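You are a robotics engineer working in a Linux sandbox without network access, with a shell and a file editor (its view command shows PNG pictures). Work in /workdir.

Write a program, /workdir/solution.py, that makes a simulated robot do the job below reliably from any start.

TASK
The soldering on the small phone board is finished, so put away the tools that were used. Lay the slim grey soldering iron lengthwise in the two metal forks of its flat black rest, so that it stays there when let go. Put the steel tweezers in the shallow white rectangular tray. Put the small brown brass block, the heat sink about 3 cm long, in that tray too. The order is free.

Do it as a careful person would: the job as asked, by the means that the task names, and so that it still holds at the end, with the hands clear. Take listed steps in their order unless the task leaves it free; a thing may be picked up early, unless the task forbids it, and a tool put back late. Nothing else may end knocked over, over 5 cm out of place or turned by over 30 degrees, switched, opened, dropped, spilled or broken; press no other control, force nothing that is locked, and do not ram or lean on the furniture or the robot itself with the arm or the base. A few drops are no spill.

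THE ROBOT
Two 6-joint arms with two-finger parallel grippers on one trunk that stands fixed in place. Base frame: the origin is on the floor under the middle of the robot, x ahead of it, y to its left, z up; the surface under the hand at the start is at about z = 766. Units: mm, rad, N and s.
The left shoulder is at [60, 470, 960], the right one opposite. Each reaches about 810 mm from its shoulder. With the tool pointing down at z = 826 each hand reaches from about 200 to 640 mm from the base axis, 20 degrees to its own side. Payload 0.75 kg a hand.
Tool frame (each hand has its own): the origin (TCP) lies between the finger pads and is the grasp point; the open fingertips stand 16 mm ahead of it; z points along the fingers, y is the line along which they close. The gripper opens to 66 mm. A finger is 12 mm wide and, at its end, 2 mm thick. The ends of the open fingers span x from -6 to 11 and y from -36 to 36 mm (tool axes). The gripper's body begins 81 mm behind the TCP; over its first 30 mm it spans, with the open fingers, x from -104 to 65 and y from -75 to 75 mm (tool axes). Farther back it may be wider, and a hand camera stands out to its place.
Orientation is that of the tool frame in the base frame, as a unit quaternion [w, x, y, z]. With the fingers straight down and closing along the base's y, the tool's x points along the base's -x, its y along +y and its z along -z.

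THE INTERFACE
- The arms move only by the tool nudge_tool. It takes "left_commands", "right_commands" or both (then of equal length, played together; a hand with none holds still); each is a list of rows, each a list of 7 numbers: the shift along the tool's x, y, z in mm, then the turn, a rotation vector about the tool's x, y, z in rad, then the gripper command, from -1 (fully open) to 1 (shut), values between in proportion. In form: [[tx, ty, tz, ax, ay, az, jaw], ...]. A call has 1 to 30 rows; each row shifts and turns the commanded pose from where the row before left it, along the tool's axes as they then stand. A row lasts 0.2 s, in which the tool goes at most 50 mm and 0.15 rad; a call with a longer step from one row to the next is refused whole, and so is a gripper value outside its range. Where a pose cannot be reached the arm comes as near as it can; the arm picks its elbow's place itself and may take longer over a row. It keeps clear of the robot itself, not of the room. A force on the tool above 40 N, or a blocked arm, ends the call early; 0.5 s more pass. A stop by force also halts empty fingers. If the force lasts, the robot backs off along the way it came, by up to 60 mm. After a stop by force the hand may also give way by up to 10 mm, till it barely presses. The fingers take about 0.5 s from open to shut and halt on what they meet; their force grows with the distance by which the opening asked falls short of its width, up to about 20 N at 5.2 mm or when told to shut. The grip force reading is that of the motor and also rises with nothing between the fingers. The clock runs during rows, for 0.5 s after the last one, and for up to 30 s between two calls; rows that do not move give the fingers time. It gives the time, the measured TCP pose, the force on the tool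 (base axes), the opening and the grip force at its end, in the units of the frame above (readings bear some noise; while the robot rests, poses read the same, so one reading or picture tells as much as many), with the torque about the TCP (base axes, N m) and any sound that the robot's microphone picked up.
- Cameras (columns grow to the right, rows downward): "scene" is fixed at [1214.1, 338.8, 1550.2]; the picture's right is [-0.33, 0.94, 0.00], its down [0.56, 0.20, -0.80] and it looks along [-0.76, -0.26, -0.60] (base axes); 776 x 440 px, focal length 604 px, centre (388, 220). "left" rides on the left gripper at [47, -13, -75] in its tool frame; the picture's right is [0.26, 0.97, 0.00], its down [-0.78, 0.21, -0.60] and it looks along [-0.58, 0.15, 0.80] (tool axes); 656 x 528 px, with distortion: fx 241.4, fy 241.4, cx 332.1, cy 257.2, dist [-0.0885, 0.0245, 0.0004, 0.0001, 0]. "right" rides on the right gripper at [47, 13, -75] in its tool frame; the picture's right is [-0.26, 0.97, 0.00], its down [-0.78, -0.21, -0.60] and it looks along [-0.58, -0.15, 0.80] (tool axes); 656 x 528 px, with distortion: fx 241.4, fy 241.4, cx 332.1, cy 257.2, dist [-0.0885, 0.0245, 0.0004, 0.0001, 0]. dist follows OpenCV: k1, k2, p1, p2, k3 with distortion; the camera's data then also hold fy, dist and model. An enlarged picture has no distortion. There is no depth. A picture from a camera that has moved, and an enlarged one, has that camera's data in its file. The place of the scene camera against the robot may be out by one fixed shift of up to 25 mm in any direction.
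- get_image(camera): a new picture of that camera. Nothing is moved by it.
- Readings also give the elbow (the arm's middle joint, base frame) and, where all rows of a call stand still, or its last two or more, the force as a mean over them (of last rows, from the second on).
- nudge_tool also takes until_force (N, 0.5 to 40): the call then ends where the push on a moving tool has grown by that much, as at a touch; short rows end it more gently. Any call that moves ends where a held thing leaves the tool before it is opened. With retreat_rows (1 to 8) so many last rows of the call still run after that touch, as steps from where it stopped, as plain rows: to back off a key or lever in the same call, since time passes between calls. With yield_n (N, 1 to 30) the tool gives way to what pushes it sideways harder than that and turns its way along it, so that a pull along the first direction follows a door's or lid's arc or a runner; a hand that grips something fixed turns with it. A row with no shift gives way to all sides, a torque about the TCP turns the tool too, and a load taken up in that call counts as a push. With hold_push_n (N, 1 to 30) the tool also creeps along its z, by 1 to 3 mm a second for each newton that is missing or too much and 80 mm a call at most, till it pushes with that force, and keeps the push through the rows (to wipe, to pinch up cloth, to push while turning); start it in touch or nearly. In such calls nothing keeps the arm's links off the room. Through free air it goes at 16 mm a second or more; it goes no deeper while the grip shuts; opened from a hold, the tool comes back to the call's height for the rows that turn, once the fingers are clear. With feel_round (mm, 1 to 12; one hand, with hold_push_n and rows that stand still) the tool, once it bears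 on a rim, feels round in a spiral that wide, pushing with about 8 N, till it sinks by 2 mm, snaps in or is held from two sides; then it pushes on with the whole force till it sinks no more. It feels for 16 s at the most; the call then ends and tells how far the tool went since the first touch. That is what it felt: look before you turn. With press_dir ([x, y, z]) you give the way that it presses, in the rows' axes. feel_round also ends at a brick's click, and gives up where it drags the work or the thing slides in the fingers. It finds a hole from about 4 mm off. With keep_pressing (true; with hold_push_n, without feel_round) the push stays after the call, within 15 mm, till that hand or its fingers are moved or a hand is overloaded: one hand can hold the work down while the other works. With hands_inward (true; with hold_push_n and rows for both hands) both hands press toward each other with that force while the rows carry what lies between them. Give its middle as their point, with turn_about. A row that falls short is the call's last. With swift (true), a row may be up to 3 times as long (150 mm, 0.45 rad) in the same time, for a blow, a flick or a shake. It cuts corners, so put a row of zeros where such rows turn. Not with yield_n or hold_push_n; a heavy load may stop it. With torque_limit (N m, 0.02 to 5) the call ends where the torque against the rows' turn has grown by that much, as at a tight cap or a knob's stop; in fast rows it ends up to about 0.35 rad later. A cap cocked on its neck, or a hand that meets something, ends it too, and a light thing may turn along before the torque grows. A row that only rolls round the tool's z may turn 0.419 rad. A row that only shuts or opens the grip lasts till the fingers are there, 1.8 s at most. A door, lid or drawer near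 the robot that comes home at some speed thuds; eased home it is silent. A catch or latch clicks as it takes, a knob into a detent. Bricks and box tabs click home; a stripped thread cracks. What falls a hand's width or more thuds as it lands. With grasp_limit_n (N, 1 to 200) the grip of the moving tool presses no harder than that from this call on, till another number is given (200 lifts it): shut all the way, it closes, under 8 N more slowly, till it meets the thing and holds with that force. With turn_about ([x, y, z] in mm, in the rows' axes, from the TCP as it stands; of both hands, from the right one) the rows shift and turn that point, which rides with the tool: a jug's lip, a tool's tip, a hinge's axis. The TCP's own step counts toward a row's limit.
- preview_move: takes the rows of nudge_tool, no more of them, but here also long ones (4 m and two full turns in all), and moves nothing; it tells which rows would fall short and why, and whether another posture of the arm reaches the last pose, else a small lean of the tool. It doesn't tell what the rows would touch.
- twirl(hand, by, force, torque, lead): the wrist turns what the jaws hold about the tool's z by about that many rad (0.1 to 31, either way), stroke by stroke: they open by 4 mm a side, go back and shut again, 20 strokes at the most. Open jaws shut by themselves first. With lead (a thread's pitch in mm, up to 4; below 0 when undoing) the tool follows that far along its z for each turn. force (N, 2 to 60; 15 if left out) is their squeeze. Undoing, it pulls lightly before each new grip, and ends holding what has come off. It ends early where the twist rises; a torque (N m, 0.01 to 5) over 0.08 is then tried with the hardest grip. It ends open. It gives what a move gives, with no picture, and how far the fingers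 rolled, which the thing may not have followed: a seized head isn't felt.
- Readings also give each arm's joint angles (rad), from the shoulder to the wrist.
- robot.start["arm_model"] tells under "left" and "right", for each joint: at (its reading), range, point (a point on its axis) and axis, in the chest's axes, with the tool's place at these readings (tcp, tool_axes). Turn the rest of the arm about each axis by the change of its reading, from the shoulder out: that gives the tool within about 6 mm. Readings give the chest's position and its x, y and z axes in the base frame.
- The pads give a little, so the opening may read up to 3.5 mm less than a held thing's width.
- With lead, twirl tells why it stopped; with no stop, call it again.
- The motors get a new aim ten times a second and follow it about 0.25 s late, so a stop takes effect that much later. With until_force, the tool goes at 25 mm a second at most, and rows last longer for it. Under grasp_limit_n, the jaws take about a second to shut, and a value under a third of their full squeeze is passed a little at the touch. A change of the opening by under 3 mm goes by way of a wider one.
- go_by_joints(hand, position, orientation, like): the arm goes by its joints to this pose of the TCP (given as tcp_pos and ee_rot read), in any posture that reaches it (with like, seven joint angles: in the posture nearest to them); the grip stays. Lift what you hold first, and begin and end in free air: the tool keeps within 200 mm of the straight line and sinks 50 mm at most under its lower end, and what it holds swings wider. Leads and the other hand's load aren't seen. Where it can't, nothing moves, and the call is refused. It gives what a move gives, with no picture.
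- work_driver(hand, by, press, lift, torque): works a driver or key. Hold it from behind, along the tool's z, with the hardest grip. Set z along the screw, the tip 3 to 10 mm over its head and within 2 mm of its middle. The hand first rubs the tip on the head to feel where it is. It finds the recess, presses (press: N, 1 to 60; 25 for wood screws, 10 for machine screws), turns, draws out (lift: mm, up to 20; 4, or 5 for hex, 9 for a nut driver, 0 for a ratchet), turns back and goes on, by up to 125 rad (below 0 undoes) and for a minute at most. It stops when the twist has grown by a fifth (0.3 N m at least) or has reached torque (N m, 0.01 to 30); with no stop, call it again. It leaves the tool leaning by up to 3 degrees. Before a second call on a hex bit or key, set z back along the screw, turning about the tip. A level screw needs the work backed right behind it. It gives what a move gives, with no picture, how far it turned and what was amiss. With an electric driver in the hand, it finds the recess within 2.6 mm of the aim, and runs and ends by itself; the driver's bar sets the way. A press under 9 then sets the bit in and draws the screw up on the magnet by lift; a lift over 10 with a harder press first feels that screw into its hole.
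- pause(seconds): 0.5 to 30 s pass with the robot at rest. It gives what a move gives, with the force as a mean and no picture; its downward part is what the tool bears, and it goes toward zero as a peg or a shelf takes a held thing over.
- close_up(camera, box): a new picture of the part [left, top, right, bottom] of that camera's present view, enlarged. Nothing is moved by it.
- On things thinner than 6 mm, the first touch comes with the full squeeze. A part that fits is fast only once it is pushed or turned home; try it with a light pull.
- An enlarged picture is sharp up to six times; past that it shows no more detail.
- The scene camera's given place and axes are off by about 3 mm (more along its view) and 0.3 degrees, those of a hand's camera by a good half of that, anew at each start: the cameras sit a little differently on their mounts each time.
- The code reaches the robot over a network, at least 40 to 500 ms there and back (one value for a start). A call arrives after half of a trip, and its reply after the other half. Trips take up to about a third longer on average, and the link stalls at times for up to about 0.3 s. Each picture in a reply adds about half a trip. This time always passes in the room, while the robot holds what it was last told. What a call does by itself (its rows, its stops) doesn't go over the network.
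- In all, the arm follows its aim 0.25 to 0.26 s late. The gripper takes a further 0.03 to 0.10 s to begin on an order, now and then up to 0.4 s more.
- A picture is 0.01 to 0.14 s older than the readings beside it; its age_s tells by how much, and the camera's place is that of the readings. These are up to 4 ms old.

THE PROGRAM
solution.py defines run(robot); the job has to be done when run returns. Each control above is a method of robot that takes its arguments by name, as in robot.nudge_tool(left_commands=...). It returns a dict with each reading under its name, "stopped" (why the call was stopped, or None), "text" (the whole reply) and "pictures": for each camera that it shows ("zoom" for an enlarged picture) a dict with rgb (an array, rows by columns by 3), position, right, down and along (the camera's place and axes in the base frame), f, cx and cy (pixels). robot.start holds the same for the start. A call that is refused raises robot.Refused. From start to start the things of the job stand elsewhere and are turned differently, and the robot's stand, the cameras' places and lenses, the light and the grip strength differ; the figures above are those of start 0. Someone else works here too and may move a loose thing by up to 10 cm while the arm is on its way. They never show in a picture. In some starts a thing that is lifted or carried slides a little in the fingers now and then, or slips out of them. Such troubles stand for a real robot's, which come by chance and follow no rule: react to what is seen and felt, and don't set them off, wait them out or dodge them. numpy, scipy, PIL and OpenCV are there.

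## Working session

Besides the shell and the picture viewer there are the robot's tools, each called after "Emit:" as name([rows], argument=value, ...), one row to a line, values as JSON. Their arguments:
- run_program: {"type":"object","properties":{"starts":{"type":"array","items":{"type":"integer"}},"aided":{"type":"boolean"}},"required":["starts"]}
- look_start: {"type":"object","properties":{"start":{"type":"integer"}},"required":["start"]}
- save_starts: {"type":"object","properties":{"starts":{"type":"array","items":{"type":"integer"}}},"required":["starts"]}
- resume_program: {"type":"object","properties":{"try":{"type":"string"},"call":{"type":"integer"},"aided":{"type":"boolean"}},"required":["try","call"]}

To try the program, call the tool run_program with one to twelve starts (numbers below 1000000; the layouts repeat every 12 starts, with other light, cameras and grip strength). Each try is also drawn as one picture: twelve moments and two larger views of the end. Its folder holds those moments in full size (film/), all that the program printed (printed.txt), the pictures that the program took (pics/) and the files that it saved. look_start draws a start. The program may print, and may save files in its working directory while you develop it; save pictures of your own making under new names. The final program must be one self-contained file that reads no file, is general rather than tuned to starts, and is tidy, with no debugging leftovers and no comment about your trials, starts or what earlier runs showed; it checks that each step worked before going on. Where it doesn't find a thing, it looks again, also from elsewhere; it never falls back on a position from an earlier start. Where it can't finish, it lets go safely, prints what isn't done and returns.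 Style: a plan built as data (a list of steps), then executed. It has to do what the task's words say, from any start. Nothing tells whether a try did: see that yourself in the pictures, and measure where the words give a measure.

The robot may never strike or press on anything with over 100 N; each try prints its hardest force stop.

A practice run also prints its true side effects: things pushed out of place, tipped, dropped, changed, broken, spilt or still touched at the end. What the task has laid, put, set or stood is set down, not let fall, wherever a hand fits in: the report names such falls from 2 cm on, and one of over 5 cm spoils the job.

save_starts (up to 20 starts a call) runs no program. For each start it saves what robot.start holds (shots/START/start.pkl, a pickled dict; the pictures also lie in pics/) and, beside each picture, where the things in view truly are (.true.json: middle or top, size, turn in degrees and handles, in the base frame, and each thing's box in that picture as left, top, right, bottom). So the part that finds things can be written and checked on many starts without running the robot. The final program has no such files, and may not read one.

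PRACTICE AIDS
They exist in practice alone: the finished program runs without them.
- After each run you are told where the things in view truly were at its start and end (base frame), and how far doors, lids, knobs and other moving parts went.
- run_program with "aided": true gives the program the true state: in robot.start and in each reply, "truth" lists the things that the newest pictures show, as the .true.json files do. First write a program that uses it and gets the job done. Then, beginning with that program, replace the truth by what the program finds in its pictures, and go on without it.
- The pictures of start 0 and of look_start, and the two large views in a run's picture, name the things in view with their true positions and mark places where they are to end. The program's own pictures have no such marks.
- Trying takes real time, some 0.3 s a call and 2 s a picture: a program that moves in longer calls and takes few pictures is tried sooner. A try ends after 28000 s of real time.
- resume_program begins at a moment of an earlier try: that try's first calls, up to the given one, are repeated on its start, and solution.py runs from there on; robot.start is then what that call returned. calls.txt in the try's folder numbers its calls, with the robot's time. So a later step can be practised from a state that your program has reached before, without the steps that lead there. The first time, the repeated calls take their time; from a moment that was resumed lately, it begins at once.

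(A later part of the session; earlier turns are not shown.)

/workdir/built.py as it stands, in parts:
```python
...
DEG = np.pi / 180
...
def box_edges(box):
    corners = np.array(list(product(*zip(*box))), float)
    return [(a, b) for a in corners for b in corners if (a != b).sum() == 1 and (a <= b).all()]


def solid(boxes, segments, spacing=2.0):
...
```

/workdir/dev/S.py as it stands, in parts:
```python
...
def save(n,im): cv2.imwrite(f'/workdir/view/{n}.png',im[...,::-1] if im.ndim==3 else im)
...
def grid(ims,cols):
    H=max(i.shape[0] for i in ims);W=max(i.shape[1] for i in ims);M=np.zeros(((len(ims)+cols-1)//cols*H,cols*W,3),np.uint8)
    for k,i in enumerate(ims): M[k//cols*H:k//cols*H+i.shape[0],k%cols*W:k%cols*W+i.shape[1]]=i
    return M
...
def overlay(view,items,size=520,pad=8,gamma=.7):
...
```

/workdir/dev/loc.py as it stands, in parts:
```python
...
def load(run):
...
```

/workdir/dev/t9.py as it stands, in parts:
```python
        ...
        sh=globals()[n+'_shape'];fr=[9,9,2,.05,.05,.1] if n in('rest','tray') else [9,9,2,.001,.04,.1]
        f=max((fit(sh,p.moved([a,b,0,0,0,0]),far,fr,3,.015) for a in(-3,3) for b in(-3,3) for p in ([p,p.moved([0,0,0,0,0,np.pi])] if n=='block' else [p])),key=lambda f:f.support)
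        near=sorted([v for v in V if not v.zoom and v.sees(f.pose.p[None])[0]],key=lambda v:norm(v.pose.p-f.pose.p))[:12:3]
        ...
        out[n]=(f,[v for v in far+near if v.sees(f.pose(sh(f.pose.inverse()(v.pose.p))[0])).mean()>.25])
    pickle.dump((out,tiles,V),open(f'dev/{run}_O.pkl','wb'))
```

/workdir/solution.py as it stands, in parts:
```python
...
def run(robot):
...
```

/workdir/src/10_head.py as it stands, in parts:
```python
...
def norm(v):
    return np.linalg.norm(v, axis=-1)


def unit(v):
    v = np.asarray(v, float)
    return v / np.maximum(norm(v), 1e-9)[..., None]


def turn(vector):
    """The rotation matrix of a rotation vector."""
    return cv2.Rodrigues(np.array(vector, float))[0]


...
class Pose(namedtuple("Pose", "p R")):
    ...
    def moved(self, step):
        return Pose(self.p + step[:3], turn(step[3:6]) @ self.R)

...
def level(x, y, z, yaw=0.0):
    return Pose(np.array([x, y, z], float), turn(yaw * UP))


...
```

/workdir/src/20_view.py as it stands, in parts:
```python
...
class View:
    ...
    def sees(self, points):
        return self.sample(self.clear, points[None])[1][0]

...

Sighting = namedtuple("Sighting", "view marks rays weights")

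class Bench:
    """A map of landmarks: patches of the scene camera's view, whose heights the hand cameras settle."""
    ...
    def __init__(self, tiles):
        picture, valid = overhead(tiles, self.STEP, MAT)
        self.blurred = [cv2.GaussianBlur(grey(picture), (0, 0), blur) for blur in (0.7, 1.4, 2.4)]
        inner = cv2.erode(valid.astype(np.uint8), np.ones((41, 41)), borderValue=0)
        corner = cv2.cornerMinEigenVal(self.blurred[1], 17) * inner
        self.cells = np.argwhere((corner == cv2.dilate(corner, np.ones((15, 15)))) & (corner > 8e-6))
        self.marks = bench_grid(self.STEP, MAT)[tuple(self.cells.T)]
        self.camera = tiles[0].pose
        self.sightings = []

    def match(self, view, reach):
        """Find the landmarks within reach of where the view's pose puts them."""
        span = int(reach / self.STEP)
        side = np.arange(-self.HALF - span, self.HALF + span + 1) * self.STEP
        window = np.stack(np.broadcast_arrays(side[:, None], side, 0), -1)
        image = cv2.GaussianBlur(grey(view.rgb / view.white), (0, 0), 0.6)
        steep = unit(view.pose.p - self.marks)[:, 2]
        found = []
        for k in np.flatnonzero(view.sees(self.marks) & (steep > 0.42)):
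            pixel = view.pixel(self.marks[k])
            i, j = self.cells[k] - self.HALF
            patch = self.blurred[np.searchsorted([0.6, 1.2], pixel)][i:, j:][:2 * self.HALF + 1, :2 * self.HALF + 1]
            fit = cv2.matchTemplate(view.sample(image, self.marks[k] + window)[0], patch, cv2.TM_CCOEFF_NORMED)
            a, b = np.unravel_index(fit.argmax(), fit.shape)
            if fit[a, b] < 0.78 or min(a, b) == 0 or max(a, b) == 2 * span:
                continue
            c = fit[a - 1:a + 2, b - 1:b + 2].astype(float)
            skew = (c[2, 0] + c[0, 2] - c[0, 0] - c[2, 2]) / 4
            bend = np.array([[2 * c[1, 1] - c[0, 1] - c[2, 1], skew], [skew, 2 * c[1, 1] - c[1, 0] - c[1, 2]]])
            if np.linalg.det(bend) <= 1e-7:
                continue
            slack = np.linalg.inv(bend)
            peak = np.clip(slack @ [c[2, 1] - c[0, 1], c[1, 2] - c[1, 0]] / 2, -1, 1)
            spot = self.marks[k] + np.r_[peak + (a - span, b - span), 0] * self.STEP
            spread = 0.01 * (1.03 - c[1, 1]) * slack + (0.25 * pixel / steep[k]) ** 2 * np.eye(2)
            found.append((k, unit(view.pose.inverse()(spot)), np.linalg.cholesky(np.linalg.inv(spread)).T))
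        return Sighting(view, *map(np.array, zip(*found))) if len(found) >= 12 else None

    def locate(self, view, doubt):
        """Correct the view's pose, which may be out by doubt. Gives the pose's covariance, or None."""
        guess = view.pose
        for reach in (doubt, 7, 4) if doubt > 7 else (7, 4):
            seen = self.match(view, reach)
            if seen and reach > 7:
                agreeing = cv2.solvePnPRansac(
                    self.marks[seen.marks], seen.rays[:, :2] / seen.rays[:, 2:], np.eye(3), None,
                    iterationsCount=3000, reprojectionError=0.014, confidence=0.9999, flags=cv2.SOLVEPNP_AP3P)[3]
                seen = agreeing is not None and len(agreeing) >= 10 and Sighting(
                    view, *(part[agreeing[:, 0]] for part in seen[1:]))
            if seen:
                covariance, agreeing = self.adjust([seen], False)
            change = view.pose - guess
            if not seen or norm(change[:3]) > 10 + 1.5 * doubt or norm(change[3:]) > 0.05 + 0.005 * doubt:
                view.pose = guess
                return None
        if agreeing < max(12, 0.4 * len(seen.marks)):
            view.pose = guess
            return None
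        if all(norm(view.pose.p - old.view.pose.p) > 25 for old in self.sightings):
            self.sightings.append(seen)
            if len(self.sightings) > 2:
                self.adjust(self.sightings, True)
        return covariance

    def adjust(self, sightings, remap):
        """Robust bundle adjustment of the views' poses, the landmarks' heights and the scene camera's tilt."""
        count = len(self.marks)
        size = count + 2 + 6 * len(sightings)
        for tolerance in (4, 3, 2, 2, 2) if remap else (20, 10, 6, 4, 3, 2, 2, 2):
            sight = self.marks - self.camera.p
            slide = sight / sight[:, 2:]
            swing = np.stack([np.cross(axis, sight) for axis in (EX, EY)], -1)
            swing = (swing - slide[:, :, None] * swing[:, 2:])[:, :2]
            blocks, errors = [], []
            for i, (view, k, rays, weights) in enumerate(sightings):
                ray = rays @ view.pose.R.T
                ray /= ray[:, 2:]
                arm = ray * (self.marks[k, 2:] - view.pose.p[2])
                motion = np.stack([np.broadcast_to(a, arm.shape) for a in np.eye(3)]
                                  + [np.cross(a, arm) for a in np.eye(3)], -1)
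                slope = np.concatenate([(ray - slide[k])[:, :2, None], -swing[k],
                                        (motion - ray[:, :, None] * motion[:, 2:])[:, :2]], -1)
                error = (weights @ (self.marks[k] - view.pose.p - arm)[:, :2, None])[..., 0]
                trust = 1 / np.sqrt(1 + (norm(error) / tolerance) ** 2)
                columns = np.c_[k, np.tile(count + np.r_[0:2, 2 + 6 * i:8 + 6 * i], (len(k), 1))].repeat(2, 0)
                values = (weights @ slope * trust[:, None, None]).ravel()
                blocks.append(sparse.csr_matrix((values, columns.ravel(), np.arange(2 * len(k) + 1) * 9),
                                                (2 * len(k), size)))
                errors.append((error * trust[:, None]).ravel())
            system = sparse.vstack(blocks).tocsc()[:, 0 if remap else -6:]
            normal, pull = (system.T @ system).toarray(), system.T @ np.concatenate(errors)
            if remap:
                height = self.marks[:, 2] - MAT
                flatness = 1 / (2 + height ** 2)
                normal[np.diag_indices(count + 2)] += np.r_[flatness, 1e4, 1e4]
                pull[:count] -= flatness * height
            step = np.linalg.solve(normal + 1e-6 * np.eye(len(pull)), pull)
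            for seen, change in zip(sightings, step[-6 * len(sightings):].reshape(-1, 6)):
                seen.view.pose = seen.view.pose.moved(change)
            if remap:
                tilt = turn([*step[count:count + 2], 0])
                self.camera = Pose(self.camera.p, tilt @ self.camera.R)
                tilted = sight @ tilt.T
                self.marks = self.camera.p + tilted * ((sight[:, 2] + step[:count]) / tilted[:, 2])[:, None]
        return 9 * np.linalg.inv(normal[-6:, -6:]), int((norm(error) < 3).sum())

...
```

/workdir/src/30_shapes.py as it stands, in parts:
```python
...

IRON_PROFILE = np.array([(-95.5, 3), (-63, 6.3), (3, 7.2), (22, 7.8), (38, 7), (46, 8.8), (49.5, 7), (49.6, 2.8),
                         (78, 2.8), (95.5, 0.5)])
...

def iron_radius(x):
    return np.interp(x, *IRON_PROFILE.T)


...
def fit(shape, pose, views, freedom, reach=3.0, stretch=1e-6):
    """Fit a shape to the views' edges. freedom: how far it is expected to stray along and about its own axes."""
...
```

View /workdir/view/a.png

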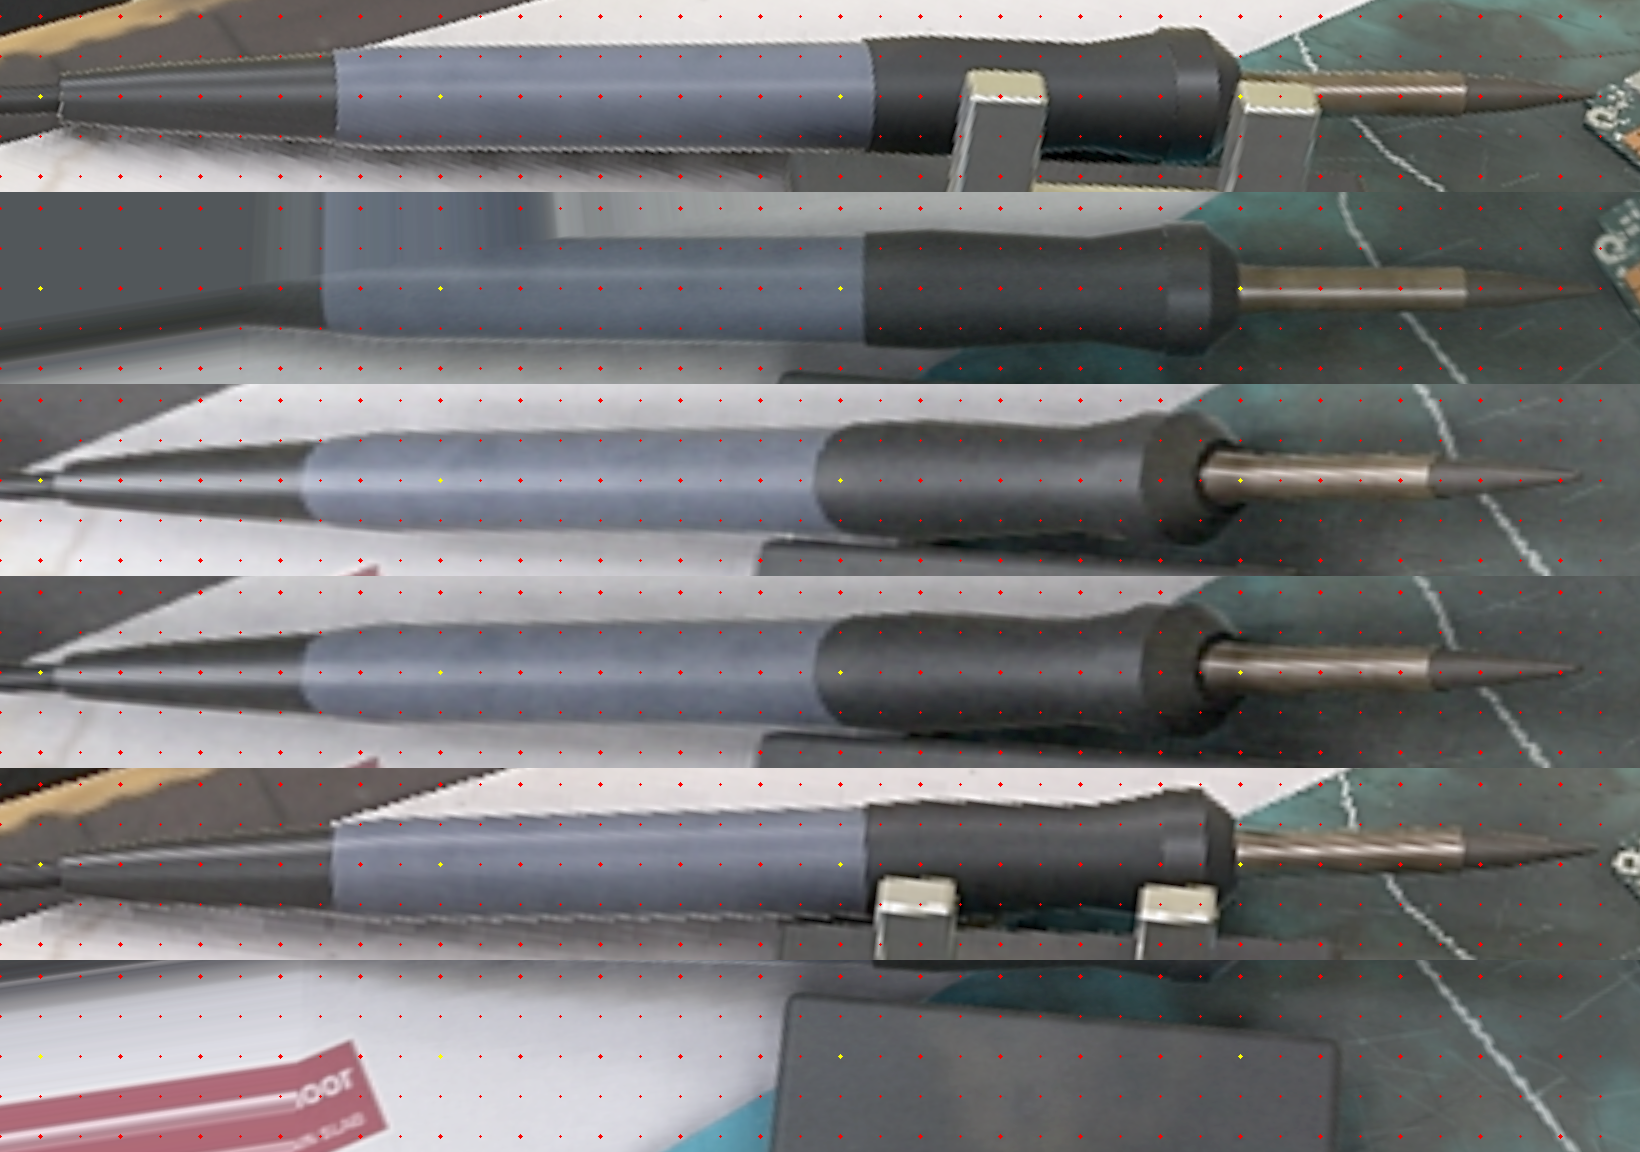

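```bash
cd /workdir && python3 - <<'E'
s=open('src/30_shapes.py').read()
old=s[s.index("IRON_PROFILE = "):s.index("def iron_radius")]
new='''IRON_PROFILE = np.array([(-97, 3), (-63, 5.4), (-58, 6.3), (3.5, 6.8), (12, 7.3), (30, 6.8), (41, 8.2), (46, 8.2),
                         (50, 2.6), (78, 2.6), (95, 0.3)])
IRON_RINGS = (-63.0, 3.5, 50.0, 78.0)


'''
s=s.replace(old,new)
open('src/30_shapes.py','w').write(s)
s=open('dev/t9.py').read()
s=s.replace("f=max((fit(sh,p.moved([a,b","f=max((fit(sh,q.moved([a,b").replace("for p in ([p,","for q in ([p,")
open('dev/t9.py','w').write(s)
E
python3 dev/t9.py
cat > dev/t11.py <<'E'
from S import *
for run in('004_start2',):
    out,tiles,V=pickle.load(open(f'dev/{run}_O.pkl','rb'))
    for v in [v for v in V if v.h=='right']:
        print(v.zoom,v.read.p,(v.pose-v.read)*[1,1,1,57,57,57],'' if v.zoom else np.sqrt(np.diag(v.cov))[:3],[f"{n} {fit(globals()[n+'_shape'],f.pose,[v],[1e-4]*6,.5).support:.2f}" for n,(f,_) in out.items() if n in('iron','rest')])
E
python3 dev/t11.py
```

```text
004_start9 tray [-0.01 -0.01  0.43  0.02  0.25 -0.05] 0.82 1.0203 767.9 [-2.06 -0.22]
004_start9 iron [-0.61  1.69  0.61  3.02 -1.54  1.92] 0.77 1.0152 776.7 [ 3.4  -0.05]
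004_start9 tweezers [-0.95 -0.1  -0.38  0.34 -0.04 -0.62] 0.81 1.0005 774.7 [-0.34 -0.  ]
004_start9 block [ 1.03 -0.77  0.27  1.27 -0.07  1.73] 0.72 0.9894 769.9 [-1.28  0.03]
004_start9 rest [-2.52  2.66 -1.61  3.96 -1.59  0.59] 0.53 1.0089 779.1 [6.38 4.24]
004_start6 tray [ 0.06 -0.01  0.06 -0.16  0.47 -0.07] 0.83 1.0159 768.8 [-1.63 -0.17]
004_start6 iron [ 0.85  0.09  0.84  3.51 -1.49 -0.03] 0.76 1.0061 776.9 [3.83 0.  ]
004_start6 tweezers [-0.63 -0.53 -0.5   0.21 -0.02 -0.41] 0.82 0.9989 774.6 [-0.21 -0.  ]
004_start6 block [ 0.98 -0.82 -0.53  1.13 -1.81  1.86] 0.66 0.9861 769.0 [-2.14  0.03]
004_start6 rest [-1.61  1.48 -2.96  4.43 -1.46  0.46] 0.53 0.9983 778.5 [6.27 4.63]
004_start7 tray [ 0.65  0.51 -0.97 -1.11  0.32 -0.19] 0.73 1.0241 768.0 [-1.74  0.12]
004_start7 iron [-0.14 -1.62  0.7   2.94 -1.43  1.05] 0.62 1.0191 776.8 [ 3.29 -0.02]
004_start7 tweezers [-0.64 -0.96 -0.11  0.27 -0.03 -0.6 ] 0.72 1.0017 775.0 [-0.28 -0.01]
004_start7 block [ 2.93 -1.33 -0.25  0.48 -0.07  1.58] 0.69 1.0038 769.3 [-0.49  0.01]
004_start7 rest [-0.51 -0.3  -2.01  5.58 -0.54  0.5 ] 0.46 1.0209 778.5 [4.66 5.13]
004_start2 tray [ 0.68 -0.34  1.58 -2.84  1.61  0.57] 0.8 1.0015 767.5 [-2.   -0.92]
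004_start2 iron [ 0.16 -2.56 -0.45  3.21 -1.63  2.23] 0.67 0.997 775.5 [ 3.62 -0.06]
004_start2 tweezers [-0.62 -1.71 -1.61  0.1  -0.02  0.51] 0.78 0.984 773.3 [-0.1  0. ]
004_start2 block [ 3.25 -0.78  1.88  1.   -1.    1.98] 0.72 0.9847 771.3 [ 1.42 -0.03]
004_start2 rest [-1.18 -1.37 -1.64  2.5  -2.04 -0.06] 0.5 0.9862 778.1 [7.54 3.19]
False [ 322.1  -59.6 1059. ] [-1.2  -4.41 -1.43 -0.41 -0.63 -0.06] [0.51 0.93 0.48] ['iron 0.71', 'rest 0.47']
True [ 322.1  -59.6 1059. ] [-1.2  -4.41 -1.43 -0.41 -0.63 -0.06]  ['iron 0.82', 'rest 0.44']
True [ 322.1  -59.6 1059. ] [-1.2  -4.41 -1.43 -0.41 -0.63 -0.06]  ['iron 0.71', 'rest 0.47']
False [ 400.8  -57.3 1059. ] [-1.06 -3.67 -0.17 -0.53 -0.6  -0.1 ] [0.59 0.71 0.38] ['iron 0.77', 'rest 0.52']
True [ 400.8  -57.3 1059. ] [-1.06 -3.67 -0.17 -0.53 -0.6  -0.1 ]  ['iron 0.83', 'rest 0.48']
True [ 400.8  -57.3 1059. ] [-1.06 -3.67 -0.17 -0.53 -0.6  -0.1 ]  ['iron 0.76', 'rest 0.51']
False [ 409.4  -58.2 1058.7] [-18.84  12.39  -0.04  -2.24  -0.79  -1.27] [1.96 2.24 1.59] ['iron 0.15', 'rest 0.22']
True [ 409.4  -58.2 1058.7] [-18.84  12.39  -0.04  -2.24  -0.79  -1.27]  ['iron 0.14', 'rest 0.17']
True [ 409.4  -58.2 1058.7] [-18.84  12.39  -0.04  -2.24  -0.79  -1.27]  ['iron 0.15', 'rest 0.17']
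False [272.  -60.9 936.2] [ 2.45 -3.1  -1.79 -0.3  -0.3  -0.02] [0.46 0.65 0.49] ['iron 0.69', 'rest 0.36']
False [264.7 -63.4 948.2] [ 2.33 -2.98 -1.3  -0.35 -0.25 -0.04] [0.53 0.7  0.53] ['iron 0.71', 'rest 0.34']
False [278.  -58.9 946. ] [ 3.52 -3.65  0.28 -0.31  0.19  0.11] [0.8  0.94 0.82] ['iron 0.68', 'rest 0.37']
False [279.8 -67.4 951.5] [ 2.97 -3.16 -1.11 -0.35 -0.16 -0.02] [0.54 0.63 0.52] ['iron 0.68', 'rest 0.33']
False [276.5 -59.6 938. ] [ 2.69 -3.26 -1.39 -0.31 -0.3  -0.05] [0.44 0.61 0.46] ['iron 0.68', 'rest 0.33']
False [275.4 -68.8 941.4] [ 2.4  -3.12 -1.27 -0.35 -0.28 -0.07] [0.5  0.65 0.47] ['iron 0.70', 'rest 0.31']
False [265.6 -66.  921. ] [ 2.5  -3.06 -1.43 -0.38 -0.33 -0.12] [0.46 0.7  0.48] ['iron 0.71', 'rest 0.37']
False [270.1 -55.4 941.8] [ 2.46 -2.93 -1.05 -0.38 -0.28 -0.1 ] [0.49 0.7  0.5 ] ['iron 0.69', 'rest 0.34']
False [271.4 -61.1 929.1] [ 2.67 -2.77 -0.81 -0.38 -0.15 -0.17] [0.77 0.85 0.75] ['iron 0.72', 'rest 0.34']
False [273.2 -76.1 918.7] [ 2.84 -3.3  -1.57 -0.3  -0.28 -0.04] [0.43 0.62 0.49] ['iron 0.69', 'rest 0.29']
False [353.7  14.1 955.6] [-0.22 -3.89 -1.65 -0.57 -0.53 -0.04] [0.37 0.49 0.3 ] ['iron 0.70', 'rest 0.44']
False [347.2  -5.6 946.5] [-0.03 -3.89 -1.85 -0.55 -0.52 -0.06] [0.38 0.53 0.31] ['iron 0.72', 'rest 0.46']
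False [330.4   3.5 943. ] [ 0.22 -3.94 -2.33 -0.53 -0.53 -0.02] [0.42 0.48 0.38] ['iron 0.70', 'rest 0.44']
False [328.1   3.  943.5] [ 0.19 -3.97 -2.26 -0.52 -0.49 -0.03] [0.44 0.52 0.4 ] ['iron 0.71', 'rest 0.45']
False [347.4  -8.1 942.7] [-0.2  -3.88 -2.12 -0.57 -0.53 -0.03] [0.43 0.53 0.33] ['iron 0.72', 'rest 0.45']
False [351.1   3.  965.1] [-0.41 -3.92 -1.81 -0.55 -0.55 -0.04] [0.4  0.54 0.31] ['iron 0.71', 'rest 0.46']
False [353.8  12.4 962.6] [-0.42 -3.83 -1.85 -0.56 -0.56 -0.03] [0.4  0.5  0.33] ['iron 0.73', 'rest 0.42']
False [342.8   6.2 939.8] [ 0.16 -4.06 -2.09 -0.5  -0.54 -0.04] [0.38 0.54 0.35] ['iron 0.72', 'rest 0.43']
False [343.5   3.5 936.4] [ 0.5  -4.   -1.73 -0.48 -0.42 -0.02] [0.46 0.53 0.34] ['iron 0.71', 'rest 0.44']
False [333.2  -0.7 945.7] [ 0.17 -3.81 -1.81 -0.58 -0.55 -0.08] [0.47 0.63 0.39] ['iron 0.72', 'rest 0.45']
```

```bash
cd /workdir && cat > dev/t14.py <<'E'
from S import *
for run in('004_start2','004_start7'):
  out,tiles,V=pickle.load(open(f'dev/{run}_O.pkl','rb'))
  B=Bench(tiles)
  W=[v for v in V if not v.zoom]
  if run[-1]=='2': save('a',np.hstack([W[1].rgb,W[2].rgb]))
  for v in W[:4]+W[4::5]:
    good=v.pose;vis=(v.sees(B.marks)&(unit(v.pose.p-B.marks)[:,2]>.42)).sum()
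    s4=B.match(v,4);ag=B.adjust([s4],False)[1]
    v.pose=v.read;t=time.time();s=B.match(v,35);t=time.time()-t
    o=[]
    for k in range(1):
        a=cv2.solvePnPRansac(B.marks[s.marks], s.rays[:, :2] / s.rays[:, 2:], np.eye(3), None,iterationsCount=3000, reprojectionError=0.014, confidence=0.9999, flags=cv2.SOLVEPNP_AP3P)[3]
        o.append(len(a))
    c=B.locate(v,35);B.sightings=[]
    print(v.h,v.read.p,'vis',vis,'m4',len(s4.marks),'agree',ag,'m35',len(s.marks),o,round(t,2),v.pose-good)
E
python3 dev/t14.py
```

```text
right [ 322.1  -59.6 1059. ] vis 530 m4 140 agree 61 m35 437 [117] 1.46 [-4.4  -2.45 -1.94  0.01 -0.02 -0.  ]
right [ 400.8  -57.3 1059. ] vis 461 m4 177 agree 116 m35 404 [138] 1.24 [ 1.04  0.05  0.5  -0.    0.    0.  ]
right [ 409.4  -58.2 1058.7] vis 462 m4 44 agree 15 m35 393 [132] 1.22 [ 19.29 -16.47   0.38   0.03   0.01   0.02]
right [272.  -60.9 936.2] vis 357 m4 125 agree 97 m35 272 [114] 0.84 [ 2.58 -1.79  0.9   0.01  0.01  0.  ]
right [264.7 -63.4 948.2] vis 410 m4 141 agree 107 m35 307 [133] 1.15 [ 3.03 -2.1   0.43  0.01  0.01  0.  ]
right [265.6 -66.  921. ] vis 335 m4 105 agree 83 m35 229 [101] 0.86 [ 3.31 -2.73  0.56  0.01  0.01  0.01]
right [347.2  -5.6 946.5] vis 380 m4 99 agree 46 m35 277 [68] 1.06 [ 2.85 -1.93  1.21  0.01  0.02  0.  ]
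right [353.8  12.4 962.6] vis 433 m4 118 agree 64 m35 306 [94] 1.17 [-0.35  0.36 -0.82 -0.   -0.    0.  ]
left [ 404.1  118.4 1056.7] vis 600 m4 218 agree 127 m35 497 [181] 1.57 [-8.02  2.94 -3.96 -0.01 -0.03 -0.  ]
left [423.5  99.1 896. ] vis 208 m4 68 agree 47 m35 146 [49] 0.47 [ 1.17 -0.36 -1.09  0.    0.01  0.  ]
left [428.3  93.6 914.3] vis 256 m4 90 agree 54 m35 183 [59] 0.62 [-0.67  2.19 -1.   -0.01 -0.   -0.  ]
left [465.5 119.9 880.5] vis 190 m4 80 agree 62 m35 130 [64] 0.39 [-0.2   0.34 -0.41 -0.    0.    0.  ]
left [488.2 133.5 897.1] vis 230 m4 74 agree 52 m35 156 [47] 0.49 [-0.04  1.01 -0.8  -0.    0.    0.  ]
right [ 321.5  -60.3 1058.7] vis 405 m4 113 agree 63 m35 245 [68] 0.94 [16.42  0.96  2.06 -0.    0.05  0.01]
right [ 399.6  -58.  1061.3] vis 407 m4 178 agree 111 m35 264 [87] 0.9 [-4.56  0.26 -0.66 -0.   -0.01 -0.  ]
right [ 409.5  -58.1 1052. ] vis 405 m4 186 agree 109 m35 214 [37] 0.81 [ 18.97  -2.72 -25.56  -0.1    0.03   0.07]
right [263.9 -55.7 950.9] vis 369 m4 127 agree 91 m35 238 [81] 1.0 [-1.99  0.35 -0.55 -0.   -0.   -0.  ]
right [279.9 -65.3 925.8] vis 316 m4 111 agree 92 m35 221 [82] 0.85 [ 4.15 -3.91 -1.55  0.01  0.    0.02]
right [279.3 -71.  936.4] vis 335 m4 107 agree 85 m35 241 [84] 1.26 [-1.64 -0.08 -1.11  0.   -0.01 -0.  ]
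right [344.6  11.7 958. ] vis 298 m4 71 agree 48 m35 202 [44] 0.83 [-9.93  0.17  1.39  0.   -0.02 -0.02]
right [347.9   2.3 972.3] vis 322 m4 101 agree 67 m35 222 [65] 0.86 [-11.34   9.14   1.91  -0.04  -0.04  -0.01]
left [ 400.9  117.9 1057.5] vis 404 m4 171 agree 118 m35 312 [132] 1.21 [-1.64  0.23 -0.45 -0.   -0.   -0.  ]
left [419.4  92.8 903.1] vis 185 m4 75 agree 47 m35 137 [42] 0.59 [-2.74 -0.64 -0.79  0.01 -0.02 -0.01]
left [409.8  88.3 894.8] vis 155 m4 57 agree 36 m35 102 [29] 0.41 [-8.79 -1.12 -3.09  0.02 -0.05 -0.02]
left [478.8 139.6 890.6] vis 115 m4 54 agree 49 m35 66 [31] 0.28 [ 1.02 -0.14  0.14  0.    0.01 -0.  ]
left [469.3 140.4 887.1] vis 120 m4 62 agree 58 m35 76 [41] 0.47 [ 0.65 -0.01  0.06  0.    0.01 -0.  ]
```

View /workdir/view/a.png

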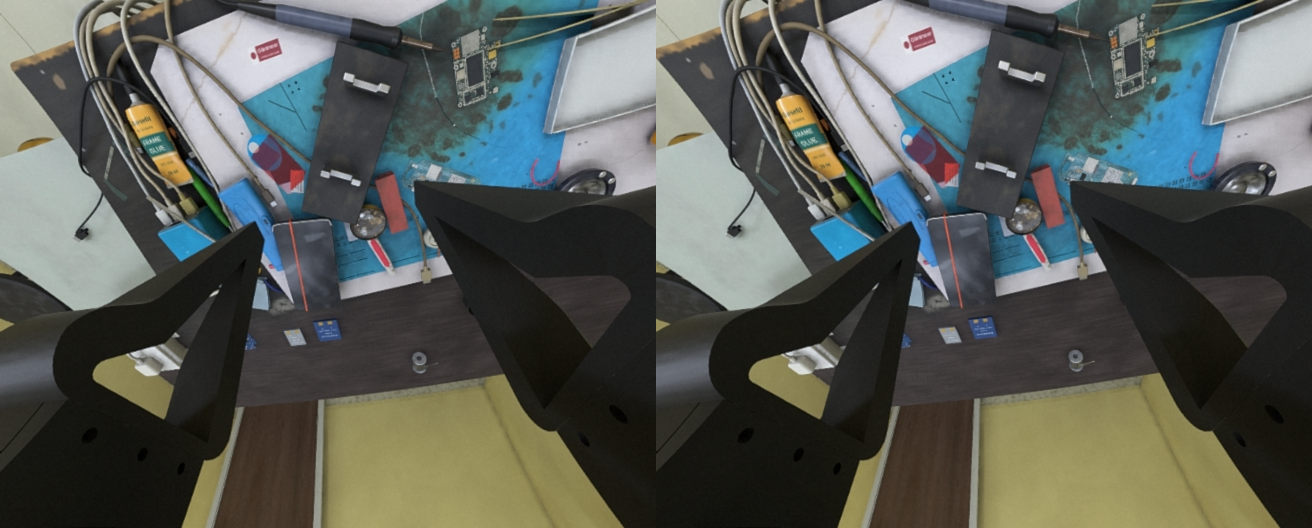

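```bash
cd /workdir && python3 - <<'E'
s=open('src/20_view.py').read()
s=s.replace('''        self.camera = tiles[0].pose
        self.sightings = []
''','''        red, green, blue = cv2.split(cv2.GaussianBlur(picture, (0, 0), 2))
        teal = cv2.blur(np.float32((green > 1.1 * red) & (blue > 0.95 * red)), (29, 29))[tuple(self.cells.T)]
        self.relief = np.where(teal > 0.9, 0.2, 60.0)       # the variance of a landmark's height above the mat
        self.unsure = self.relief + 0.5
        self.camera = tiles[0].pose
        self.sightings = []
''')
old=s[s.index("        guess = view.pose\n"):s.index("        if all(norm(view.pose.p - old")]
new='''        guess = view.pose
        for reach in (doubt, 7, 4) if doubt > 7 else (7, 4):
            seen = self.match(view, reach)
            if seen and reach > 7:
                core = cv2.solvePnPRansac(
                    self.marks[seen.marks], seen.rays[:, :2] / seen.rays[:, 2:], np.eye(3), None,
                    iterationsCount=5000, reprojectionError=0.014, confidence=0.9999, flags=cv2.SOLVEPNP_AP3P)[3]
                if core is not None and len(core) >= 10:
                    self.adjust([Sighting(view, *(part[core[:, 0]] for part in seen[1:]))], (50, 20, 10, 6))
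            if seen:
                covariance, agreeing = self.adjust([seen], (8, 6, 4, 3, 3, 2, 2, 2, 2))
            change = view.pose - guess
            if not seen or norm(change[:3]) > 10 + 1.5 * doubt or norm(change[3:]) > 0.05 + 0.005 * doubt:
                view.pose = guess
                return None
        view.dbg = agreeing, len(seen.marks), view.sees(self.marks).sum()
        if agreeing < max(14, 0.5 * len(seen.marks), 0.08 * view.sees(self.marks).sum()):
            view.pose = guess
            return None
'''
s=s.replace(old,new)
s=s.replace('''            if len(self.sightings) > 2:
                self.adjust(self.sightings, True)
''','''            self.adjust(self.sightings, (8, 4, 3, 2, 2, 2), remap=True)
''')
s=s.replace("def adjust(self, sightings, remap):","def adjust(self, sightings, tolerances, remap=False):")
s=s.replace("for tolerance in (4, 3, 2, 2, 2) if remap else (20, 10, 6, 4, 3, 2, 2, 2):","for tolerance in tolerances:")
s=s.replace('''                error = (weights @ (self.marks[k]''','''                if not remap:
                    spread = spread + self.unsure[k, None, None] * slope[:, :, :1] * slope[:, None, :, 0]
                weights = np.linalg.inv(np.linalg.cholesky(spread))
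                error = (weights @ (self.marks[k]''')
s=s.replace("(view, k, rays, weights) in","(view, k, rays, spread) in").replace("np.linalg.cholesky(np.linalg.inv(spread)).T))","spread))").replace("view marks rays weights","view marks rays spreads")
s=s.replace("flatness = 1 / (2 + height ** 2)","flatness = 3 / (self.relief + height ** 2)")
s=s.replace("np.r_[flatness, 1e4, 1e4]","np.r_[flatness, 1e5, 1e5]")
s=s.replace('''                tilt = turn([*step[count''','''                self.unsure = 4 / np.diag(normal)[:count]
                tilt = turn([*step[count''')
open('src/20_view.py','w').write(s)
s=open('dev/t5.py').read()
s=s.replace("    pickle.dump","    D=np.array([v.dbg for v in V if not v.zoom]);print(np.percentile(D[:,0],[0,10,50]),np.percentile(D[:,0]/D[:,1],[0,10,50]),np.percentile(D[:,0]/D[:,2],[0,10,50]),(B.relief<1).sum(),np.histogram(hz[B.relief<1],np.arange(-4.25,4,.5))[0])\n    pickle.dump")
open('dev/t5.py','w').write(s)
E
export OMP_NUM_THREADS=1 OPENBLAS_NUM_THREADS=1; (python3 dev/t5.py 004_start9 004_start6 > /tmp/a.txt 2>&1 & python3 dev/t5.py 004_start7 004_start2; wait; cat /tmp/a.txt); python3 dev/t9.py; sed -i 's/B.adjust(\[s4\],False)/B.adjust([s4],(2,))/' dev/t14.py; sed -i 's/^  for v in W\[:4\]+W\[4::5\]:/  for v in W[:3]+W[4::8]:\n    B=Bench(tiles)/' dev/t14.py; python3 dev/t14.py
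```

```text
004_start7 668 55 bad 1 t 1.6 96.9 tilt [-0.15  0.25  0.  ] [  0  11   6   8  16  15  28  19 108  26  16   9  23  11  11   1] [0.89 0.87 0.66 0.2  0.32 0.12]
[49. 53. 84.] [0.78 0.92 0.95] [0.14 0.2  0.23] 127 [  0   0   0   0   0   1   1   4 104  13   0   0   4   0   0   0]
004_start2 1066 58 bad 0 t 1.2 104.6 tilt [ 0.06 -0.26 -0.  ] [ 20  20  22  21  22  37  24  23 376  35  19  25  19  22   9   8] [0.57 0.62 0.44 0.16 0.19 0.09]
[ 61.   84.5 114. ] [0.87 0.9  0.94] [0.15 0.16 0.18] 186 [  0   0   0   0   1   7   4   7 152  11   1   0   0   2   1   0]
004_start9 757 58 bad 0 t 1.0 99.7 tilt [-0.03 -0.15 -0.  ] [ 17  14  15   8   9  33  33  30 107  19  15  12  15  20   7   5] [0.56 0.74 0.49 0.17 0.22 0.1 ]
[65.  74.5 99. ] [0.84 0.87 0.92] [0.2  0.21 0.25] 136 [  0   0   0   0   0   7   5   4 107   7   2   1   0   3   0   0]
004_start6 1062 58 bad 0 t 1.0 116.4 tilt [ 0.11  0.27 -0.  ] [ 17  28  22  34  35  38  27  26 284  36  27  21  21  27  16   7] [0.5  0.63 0.4  0.14 0.16 0.09]
[ 55.   70.  129.5] [0.8  0.86 0.92] [0.15 0.17 0.21] 167 [  0   0   0   0   5   8   4   6 128  11   1   0   2   0   1   0]
004_start9 tray [ 0.04  0.04  0.17 -0.01  0.2  -0.05] 0.83 1.0204 767.6 [-2.01 -0.38]
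004_start9 iron [-0.59  1.68 -0.13  3.12 -1.58  1.91] 0.77 1.0146 776.0 [ 3.51 -0.06]
004_start9 tweezers [-0.94 -0.13 -0.93  0.37 -0.05 -0.61] 0.81 1.0004 774.2 [-0.37 -0.  ]
004_start9 block [ 0.99 -0.73  0.14  1.37 -0.07  1.74] 0.72 0.9895 769.7 [-1.38  0.02]
004_start9 rest [-2.53  2.67 -2.12  4.01 -1.67  0.59] 0.53 1.0084 778.6 [6.43 4.33]
004_start6 tray [ 0.06  0.    0.01 -0.19  0.55 -0.07] 0.83 1.0166 768.0 [-1.7  -0.32]
004_start6 iron [ 0.73 -0.    0.07  3.53 -1.5  -0.03] 0.76 1.0081 776.2 [3.85 0.  ]
004_start6 tweezers [-0.68 -0.51 -1.34  0.11 -0.01 -0.4 ] 0.82 0.9998 773.7 [-0.11 -0.  ]
004_start6 block [ 1.   -0.87 -0.71  1.19 -1.89  1.89] 0.66 0.9862 768.9 [-2.24  0.03]
004_start6 rest [-1.67  1.36 -3.38  4.35 -1.57  0.44] 0.53 0.9993 778.1 [6.4  4.61]
004_start7 tray [ 0.95  1.01 -2.7   0.05  0.49 -0.06] 0.72 1.0222 767.6 [-1.9  -0.02]
004_start7 iron [ 0.22 -1.15  0.2   3.02 -1.47  1.03] 0.65 1.0167 776.3 [ 3.37 -0.03]
004_start7 tweezers [-0.28 -0.41 -0.48  0.3  -0.03 -0.6 ] 0.73 0.9997 774.6 [-0.3 -0. ]
004_start7 block [ 3.22 -0.82 -0.29  0.36 -0.05  1.67] 0.7 1.0017 769.3 [-0.36  0.01]
004_start7 rest [-0.19  0.21 -2.13  5.43 -0.79  0.58] 0.46 1.0178 778.3 [4.95 5.13]
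004_start2 tray [-0.05 -0.14  0.63  0.05  0.09 -0.07] 0.83 1.0076 767.3 [-1.93 -0.44]
004_start2 iron [ 0.74  1.02  0.02  3.04 -1.54  2.21] 0.76 1.0027 776.1 [ 3.43 -0.06]
004_start2 tweezers [-0.65 -0.57 -1.36  0.05 -0.01  0.49] 0.82 0.9891 773.7 [-0.05  0.  ]
004_start2 block [ 0.56  1.07  0.25  0.83 -0.83  1.94] 0.71 0.9895 769.8 [ 1.17 -0.02]
004_start2 rest [-0.28  2.38 -0.93  5.14  1.56 -0.01] 0.53 1.0084 779.4 [3.11 3.75]
right [ 322.1  -59.6 1059. ] vis 529 m4 146 agree 124 m35 412 [118] 0.95 [-4.65 -1.93 -0.78  0.   -0.01 -0.  ]
right [ 400.8  -57.3 1059. ] vis 468 m4 178 agree 158 m35 394 [142] 0.86 [ 2.27 -3.37 -1.49 -0.   -0.01 -0.  ]
right [ 409.4  -58.2 1058.7] vis 463 m4 186 agree 167 m35 388 [150] 0.85 [ 1.83 -3.02 -1.29 -0.   -0.01 -0.  ]
right [264.7 -63.4 948.2] vis 401 m4 147 agree 141 m35 308 [130] 0.75 [-1.7   3.79  1.3   0.    0.01  0.  ]
right [273.2 -76.1 918.7] vis 307 m4 116 agree 109 m35 234 [112] 0.57 [-3.45 -6.07 -1.33  0.   -0.   -0.01]
right [342.8   6.2 939.8] vis 369 m4 82 agree 75 m35 252 [53] 0.72 [-5.09  4.12 -0.37 -0.   -0.01  0.  ]
left [407.2  94.2 886.8] vis 184 m4 60 agree 57 m35 113 [35] 0.33 [-4.61  1.17  0.33  0.    0.   -0.  ]
left [476.5 130.1 892.7] vis 223 m4 84 agree 80 m35 152 [57] 0.38 [11.53 -4.05 -1.   -0.   -0.    0.  ]
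left [488.2 133.5 897.1] vis 228 m4 71 agree 68 m35 151 [45] 0.4 [11.97 -5.32 -0.87  0.   -0.    0.  ]
right [ 321.5  -60.3 1058.7] vis 396 m4 99 agree 87 m35 258 [68] 0.68 [-1.33 -0.71 -0.31 -0.   -0.   -0.  ]
right [ 399.6  -58.  1061.3] vis 400 m4 168 agree 160 m35 267 [84] 0.63 [-0.25 -0.54 -0.37 -0.   -0.   -0.  ]
right [263.9 -55.7 950.9] vis 361 m4 120 agree 116 m35 243 [76] 0.68 [ 6.98  1.17 -0.48  0.    0.    0.  ]
right [285.  -73.  927.2] vis 296 m4 106 agree 104 m35 214 [78] 0.55 [-0.92 -0.52 -0.72 -0.   -0.   -0.  ]
right [345.6   9.6 957.5] vis 285 m4 76 agree 72 m35 212 [49] 0.54 [-6.83 -1.8   0.41  0.   -0.01 -0.  ]
right [333.4  16.6 969.8] vis 303 m4 79 agree 74 m35 216 [52] 0.55 [-6.25 -0.14 -0.42 -0.   -0.01 -0.  ]
left [419.4  92.8 903.1] vis 175 m4 63 agree 59 m35 122 [40] 0.35 [0.11 0.9  0.05 0.   0.   0.  ]
left [464.6 126.2 866.7] vis 117 m4 52 agree 51 m35 64 [35] 0.19 [-1.91  0.95  0.24 -0.    0.    0.  ]
```

```bash
cd /workdir && cat > dev/t15.py <<'E'
from S import *
D=[]
for run in('004_start9','004_start6','004_start2','004_start7'):
    out,tiles,V=pickle.load(open(f'dev/{run}_O.pkl','rb'));f,W=out['rest']
    for v in V: v.__dict__.pop('parent',None)
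    W=[v for v in W if not getattr(v,'h','right')=='left' or 1][:9]
    D.append([f.pose,W,out['tray'][0].scale]);del out,tiles,V
def mk(P,s):
    L,Wd,T,x1,x2,th,hw,gap,seat,top,th2,y0=np.array(P)*s
    plate=((-L,-Wd,-T),(L,Wd,0))
    B=[((x-t,a+y0,z0),(x+t,b+y0,z1)) for x in(x1,x2) for a,b,z0,z1,t in((-hw,hw,0,seat,th),(-hw,-gap,seat,top,th2),(gap,hw,seat,top,th2))]
    return solid([plate]+B,box_edges(plate)+[e for b in B for e in box_edges(b)])
P=np.array([85,35,8,-55,25,3,19,11,21,35,3,0.])
for d in D: d[0]=d[0]@level(0,0,8)
def score(P,upd=False):
    t=0
    for d in D:
        f=fit(mk(P,d[2]),d[0],d[1],[9,9,9,.1,.1,.1],1.0);t+=f.support/len(D)
        if upd: d[0]=f.pose;print('   ',f.pose.p,f.pose.R[2,:2]/DEG,round(f.support,3))
    return t
best=score(P,True)
for st in(2,1,1,.5):
    for i in range(len(P)):
        for sg in(1,-1):
            ok=False
            while 1:
                Q=P.copy();Q[i]+=sg*st*(.5 if i in(5,10) else 1);s=score(Q)
                if s>best+1e-3: P,best,ok=Q,s,True
                else: break
            if ok: break
    print(P,best);best=score(P,True)
ims=[]
for d in D[:3]:
    ims+=[overlay(v,[(mk(P,d[2]),d[0],1)],440) for v in d[1][::2][:4]]
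save('a',grid(ims,4))
E
export OMP_NUM_THREADS=1 OPENBLAS_NUM_THREADS=1; time python3 dev/t15.py
```

```text
    [450.52 -44.85 785.55] [5.81 4.63] 0.546
    [505.04 -62.84 786.35] [5.5  5.73] 0.517
    [450.88 -57.86 787.39] [2.88 3.73] 0.581
    [444.23 -60.5  786.09] [4.82 5.49] 0.484
[ 85.  35.   6. -57.  27.   3.  19.  11.  21.  37.   3.   0.] 0.5819621737703183
    [451.16 -45.14 785.25] [5.17 4.13] 0.619
    [506.03 -63.27 785.11] [4.67 4.73] 0.553
    [450.58 -57.61 785.45] [4.72 3.79] 0.604
    [444.86 -60.43 785.43] [4.69 3.88] 0.553
[ 85.   35.    6.  -56.   27.    2.5  20.   11.   21.   37.    3.    0. ] 0.6162738493745767
    [451.25 -45.17 785.24] [5.23 4.17] 0.661
    [505.78 -63.04 785.49] [5.26 4.32] 0.603
    [450.6  -57.62 785.2 ] [5.04 4.05] 0.641
    [444.88 -60.48 785.37] [4.35 3.82] 0.56
[ 85.   35.    6.  -56.   27.    2.5  20.   11.   21.   37.    3.    0. ] 0.6162738493745767
    [451.25 -45.17 785.24] [5.23 4.17] 0.661
    [505.78 -63.04 785.49] [5.26 4.32] 0.603
    [450.6  -57.62 785.19] [5.04 4.05] 0.641
    [444.88 -60.49 785.36] [4.33 3.81] 0.56
[ 85.    34.5    6.5  -56.    27.     2.75  20.    11.5   21.    37.     3.     0.  ] 0.6384650534113906
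    [451.04 -45.48 785.28] [5.15 3.59] 0.669
    [505.7  -63.34 785.27] [5.3  3.64] 0.637
    [450.28 -58.15 785.12] [5.05 3.17] 0.678
    [445.02 -60.61 785.27] [4.04 3.17] 0.569
real	4m24.550s
user	4m23.531s
sys	0m0.776s
```

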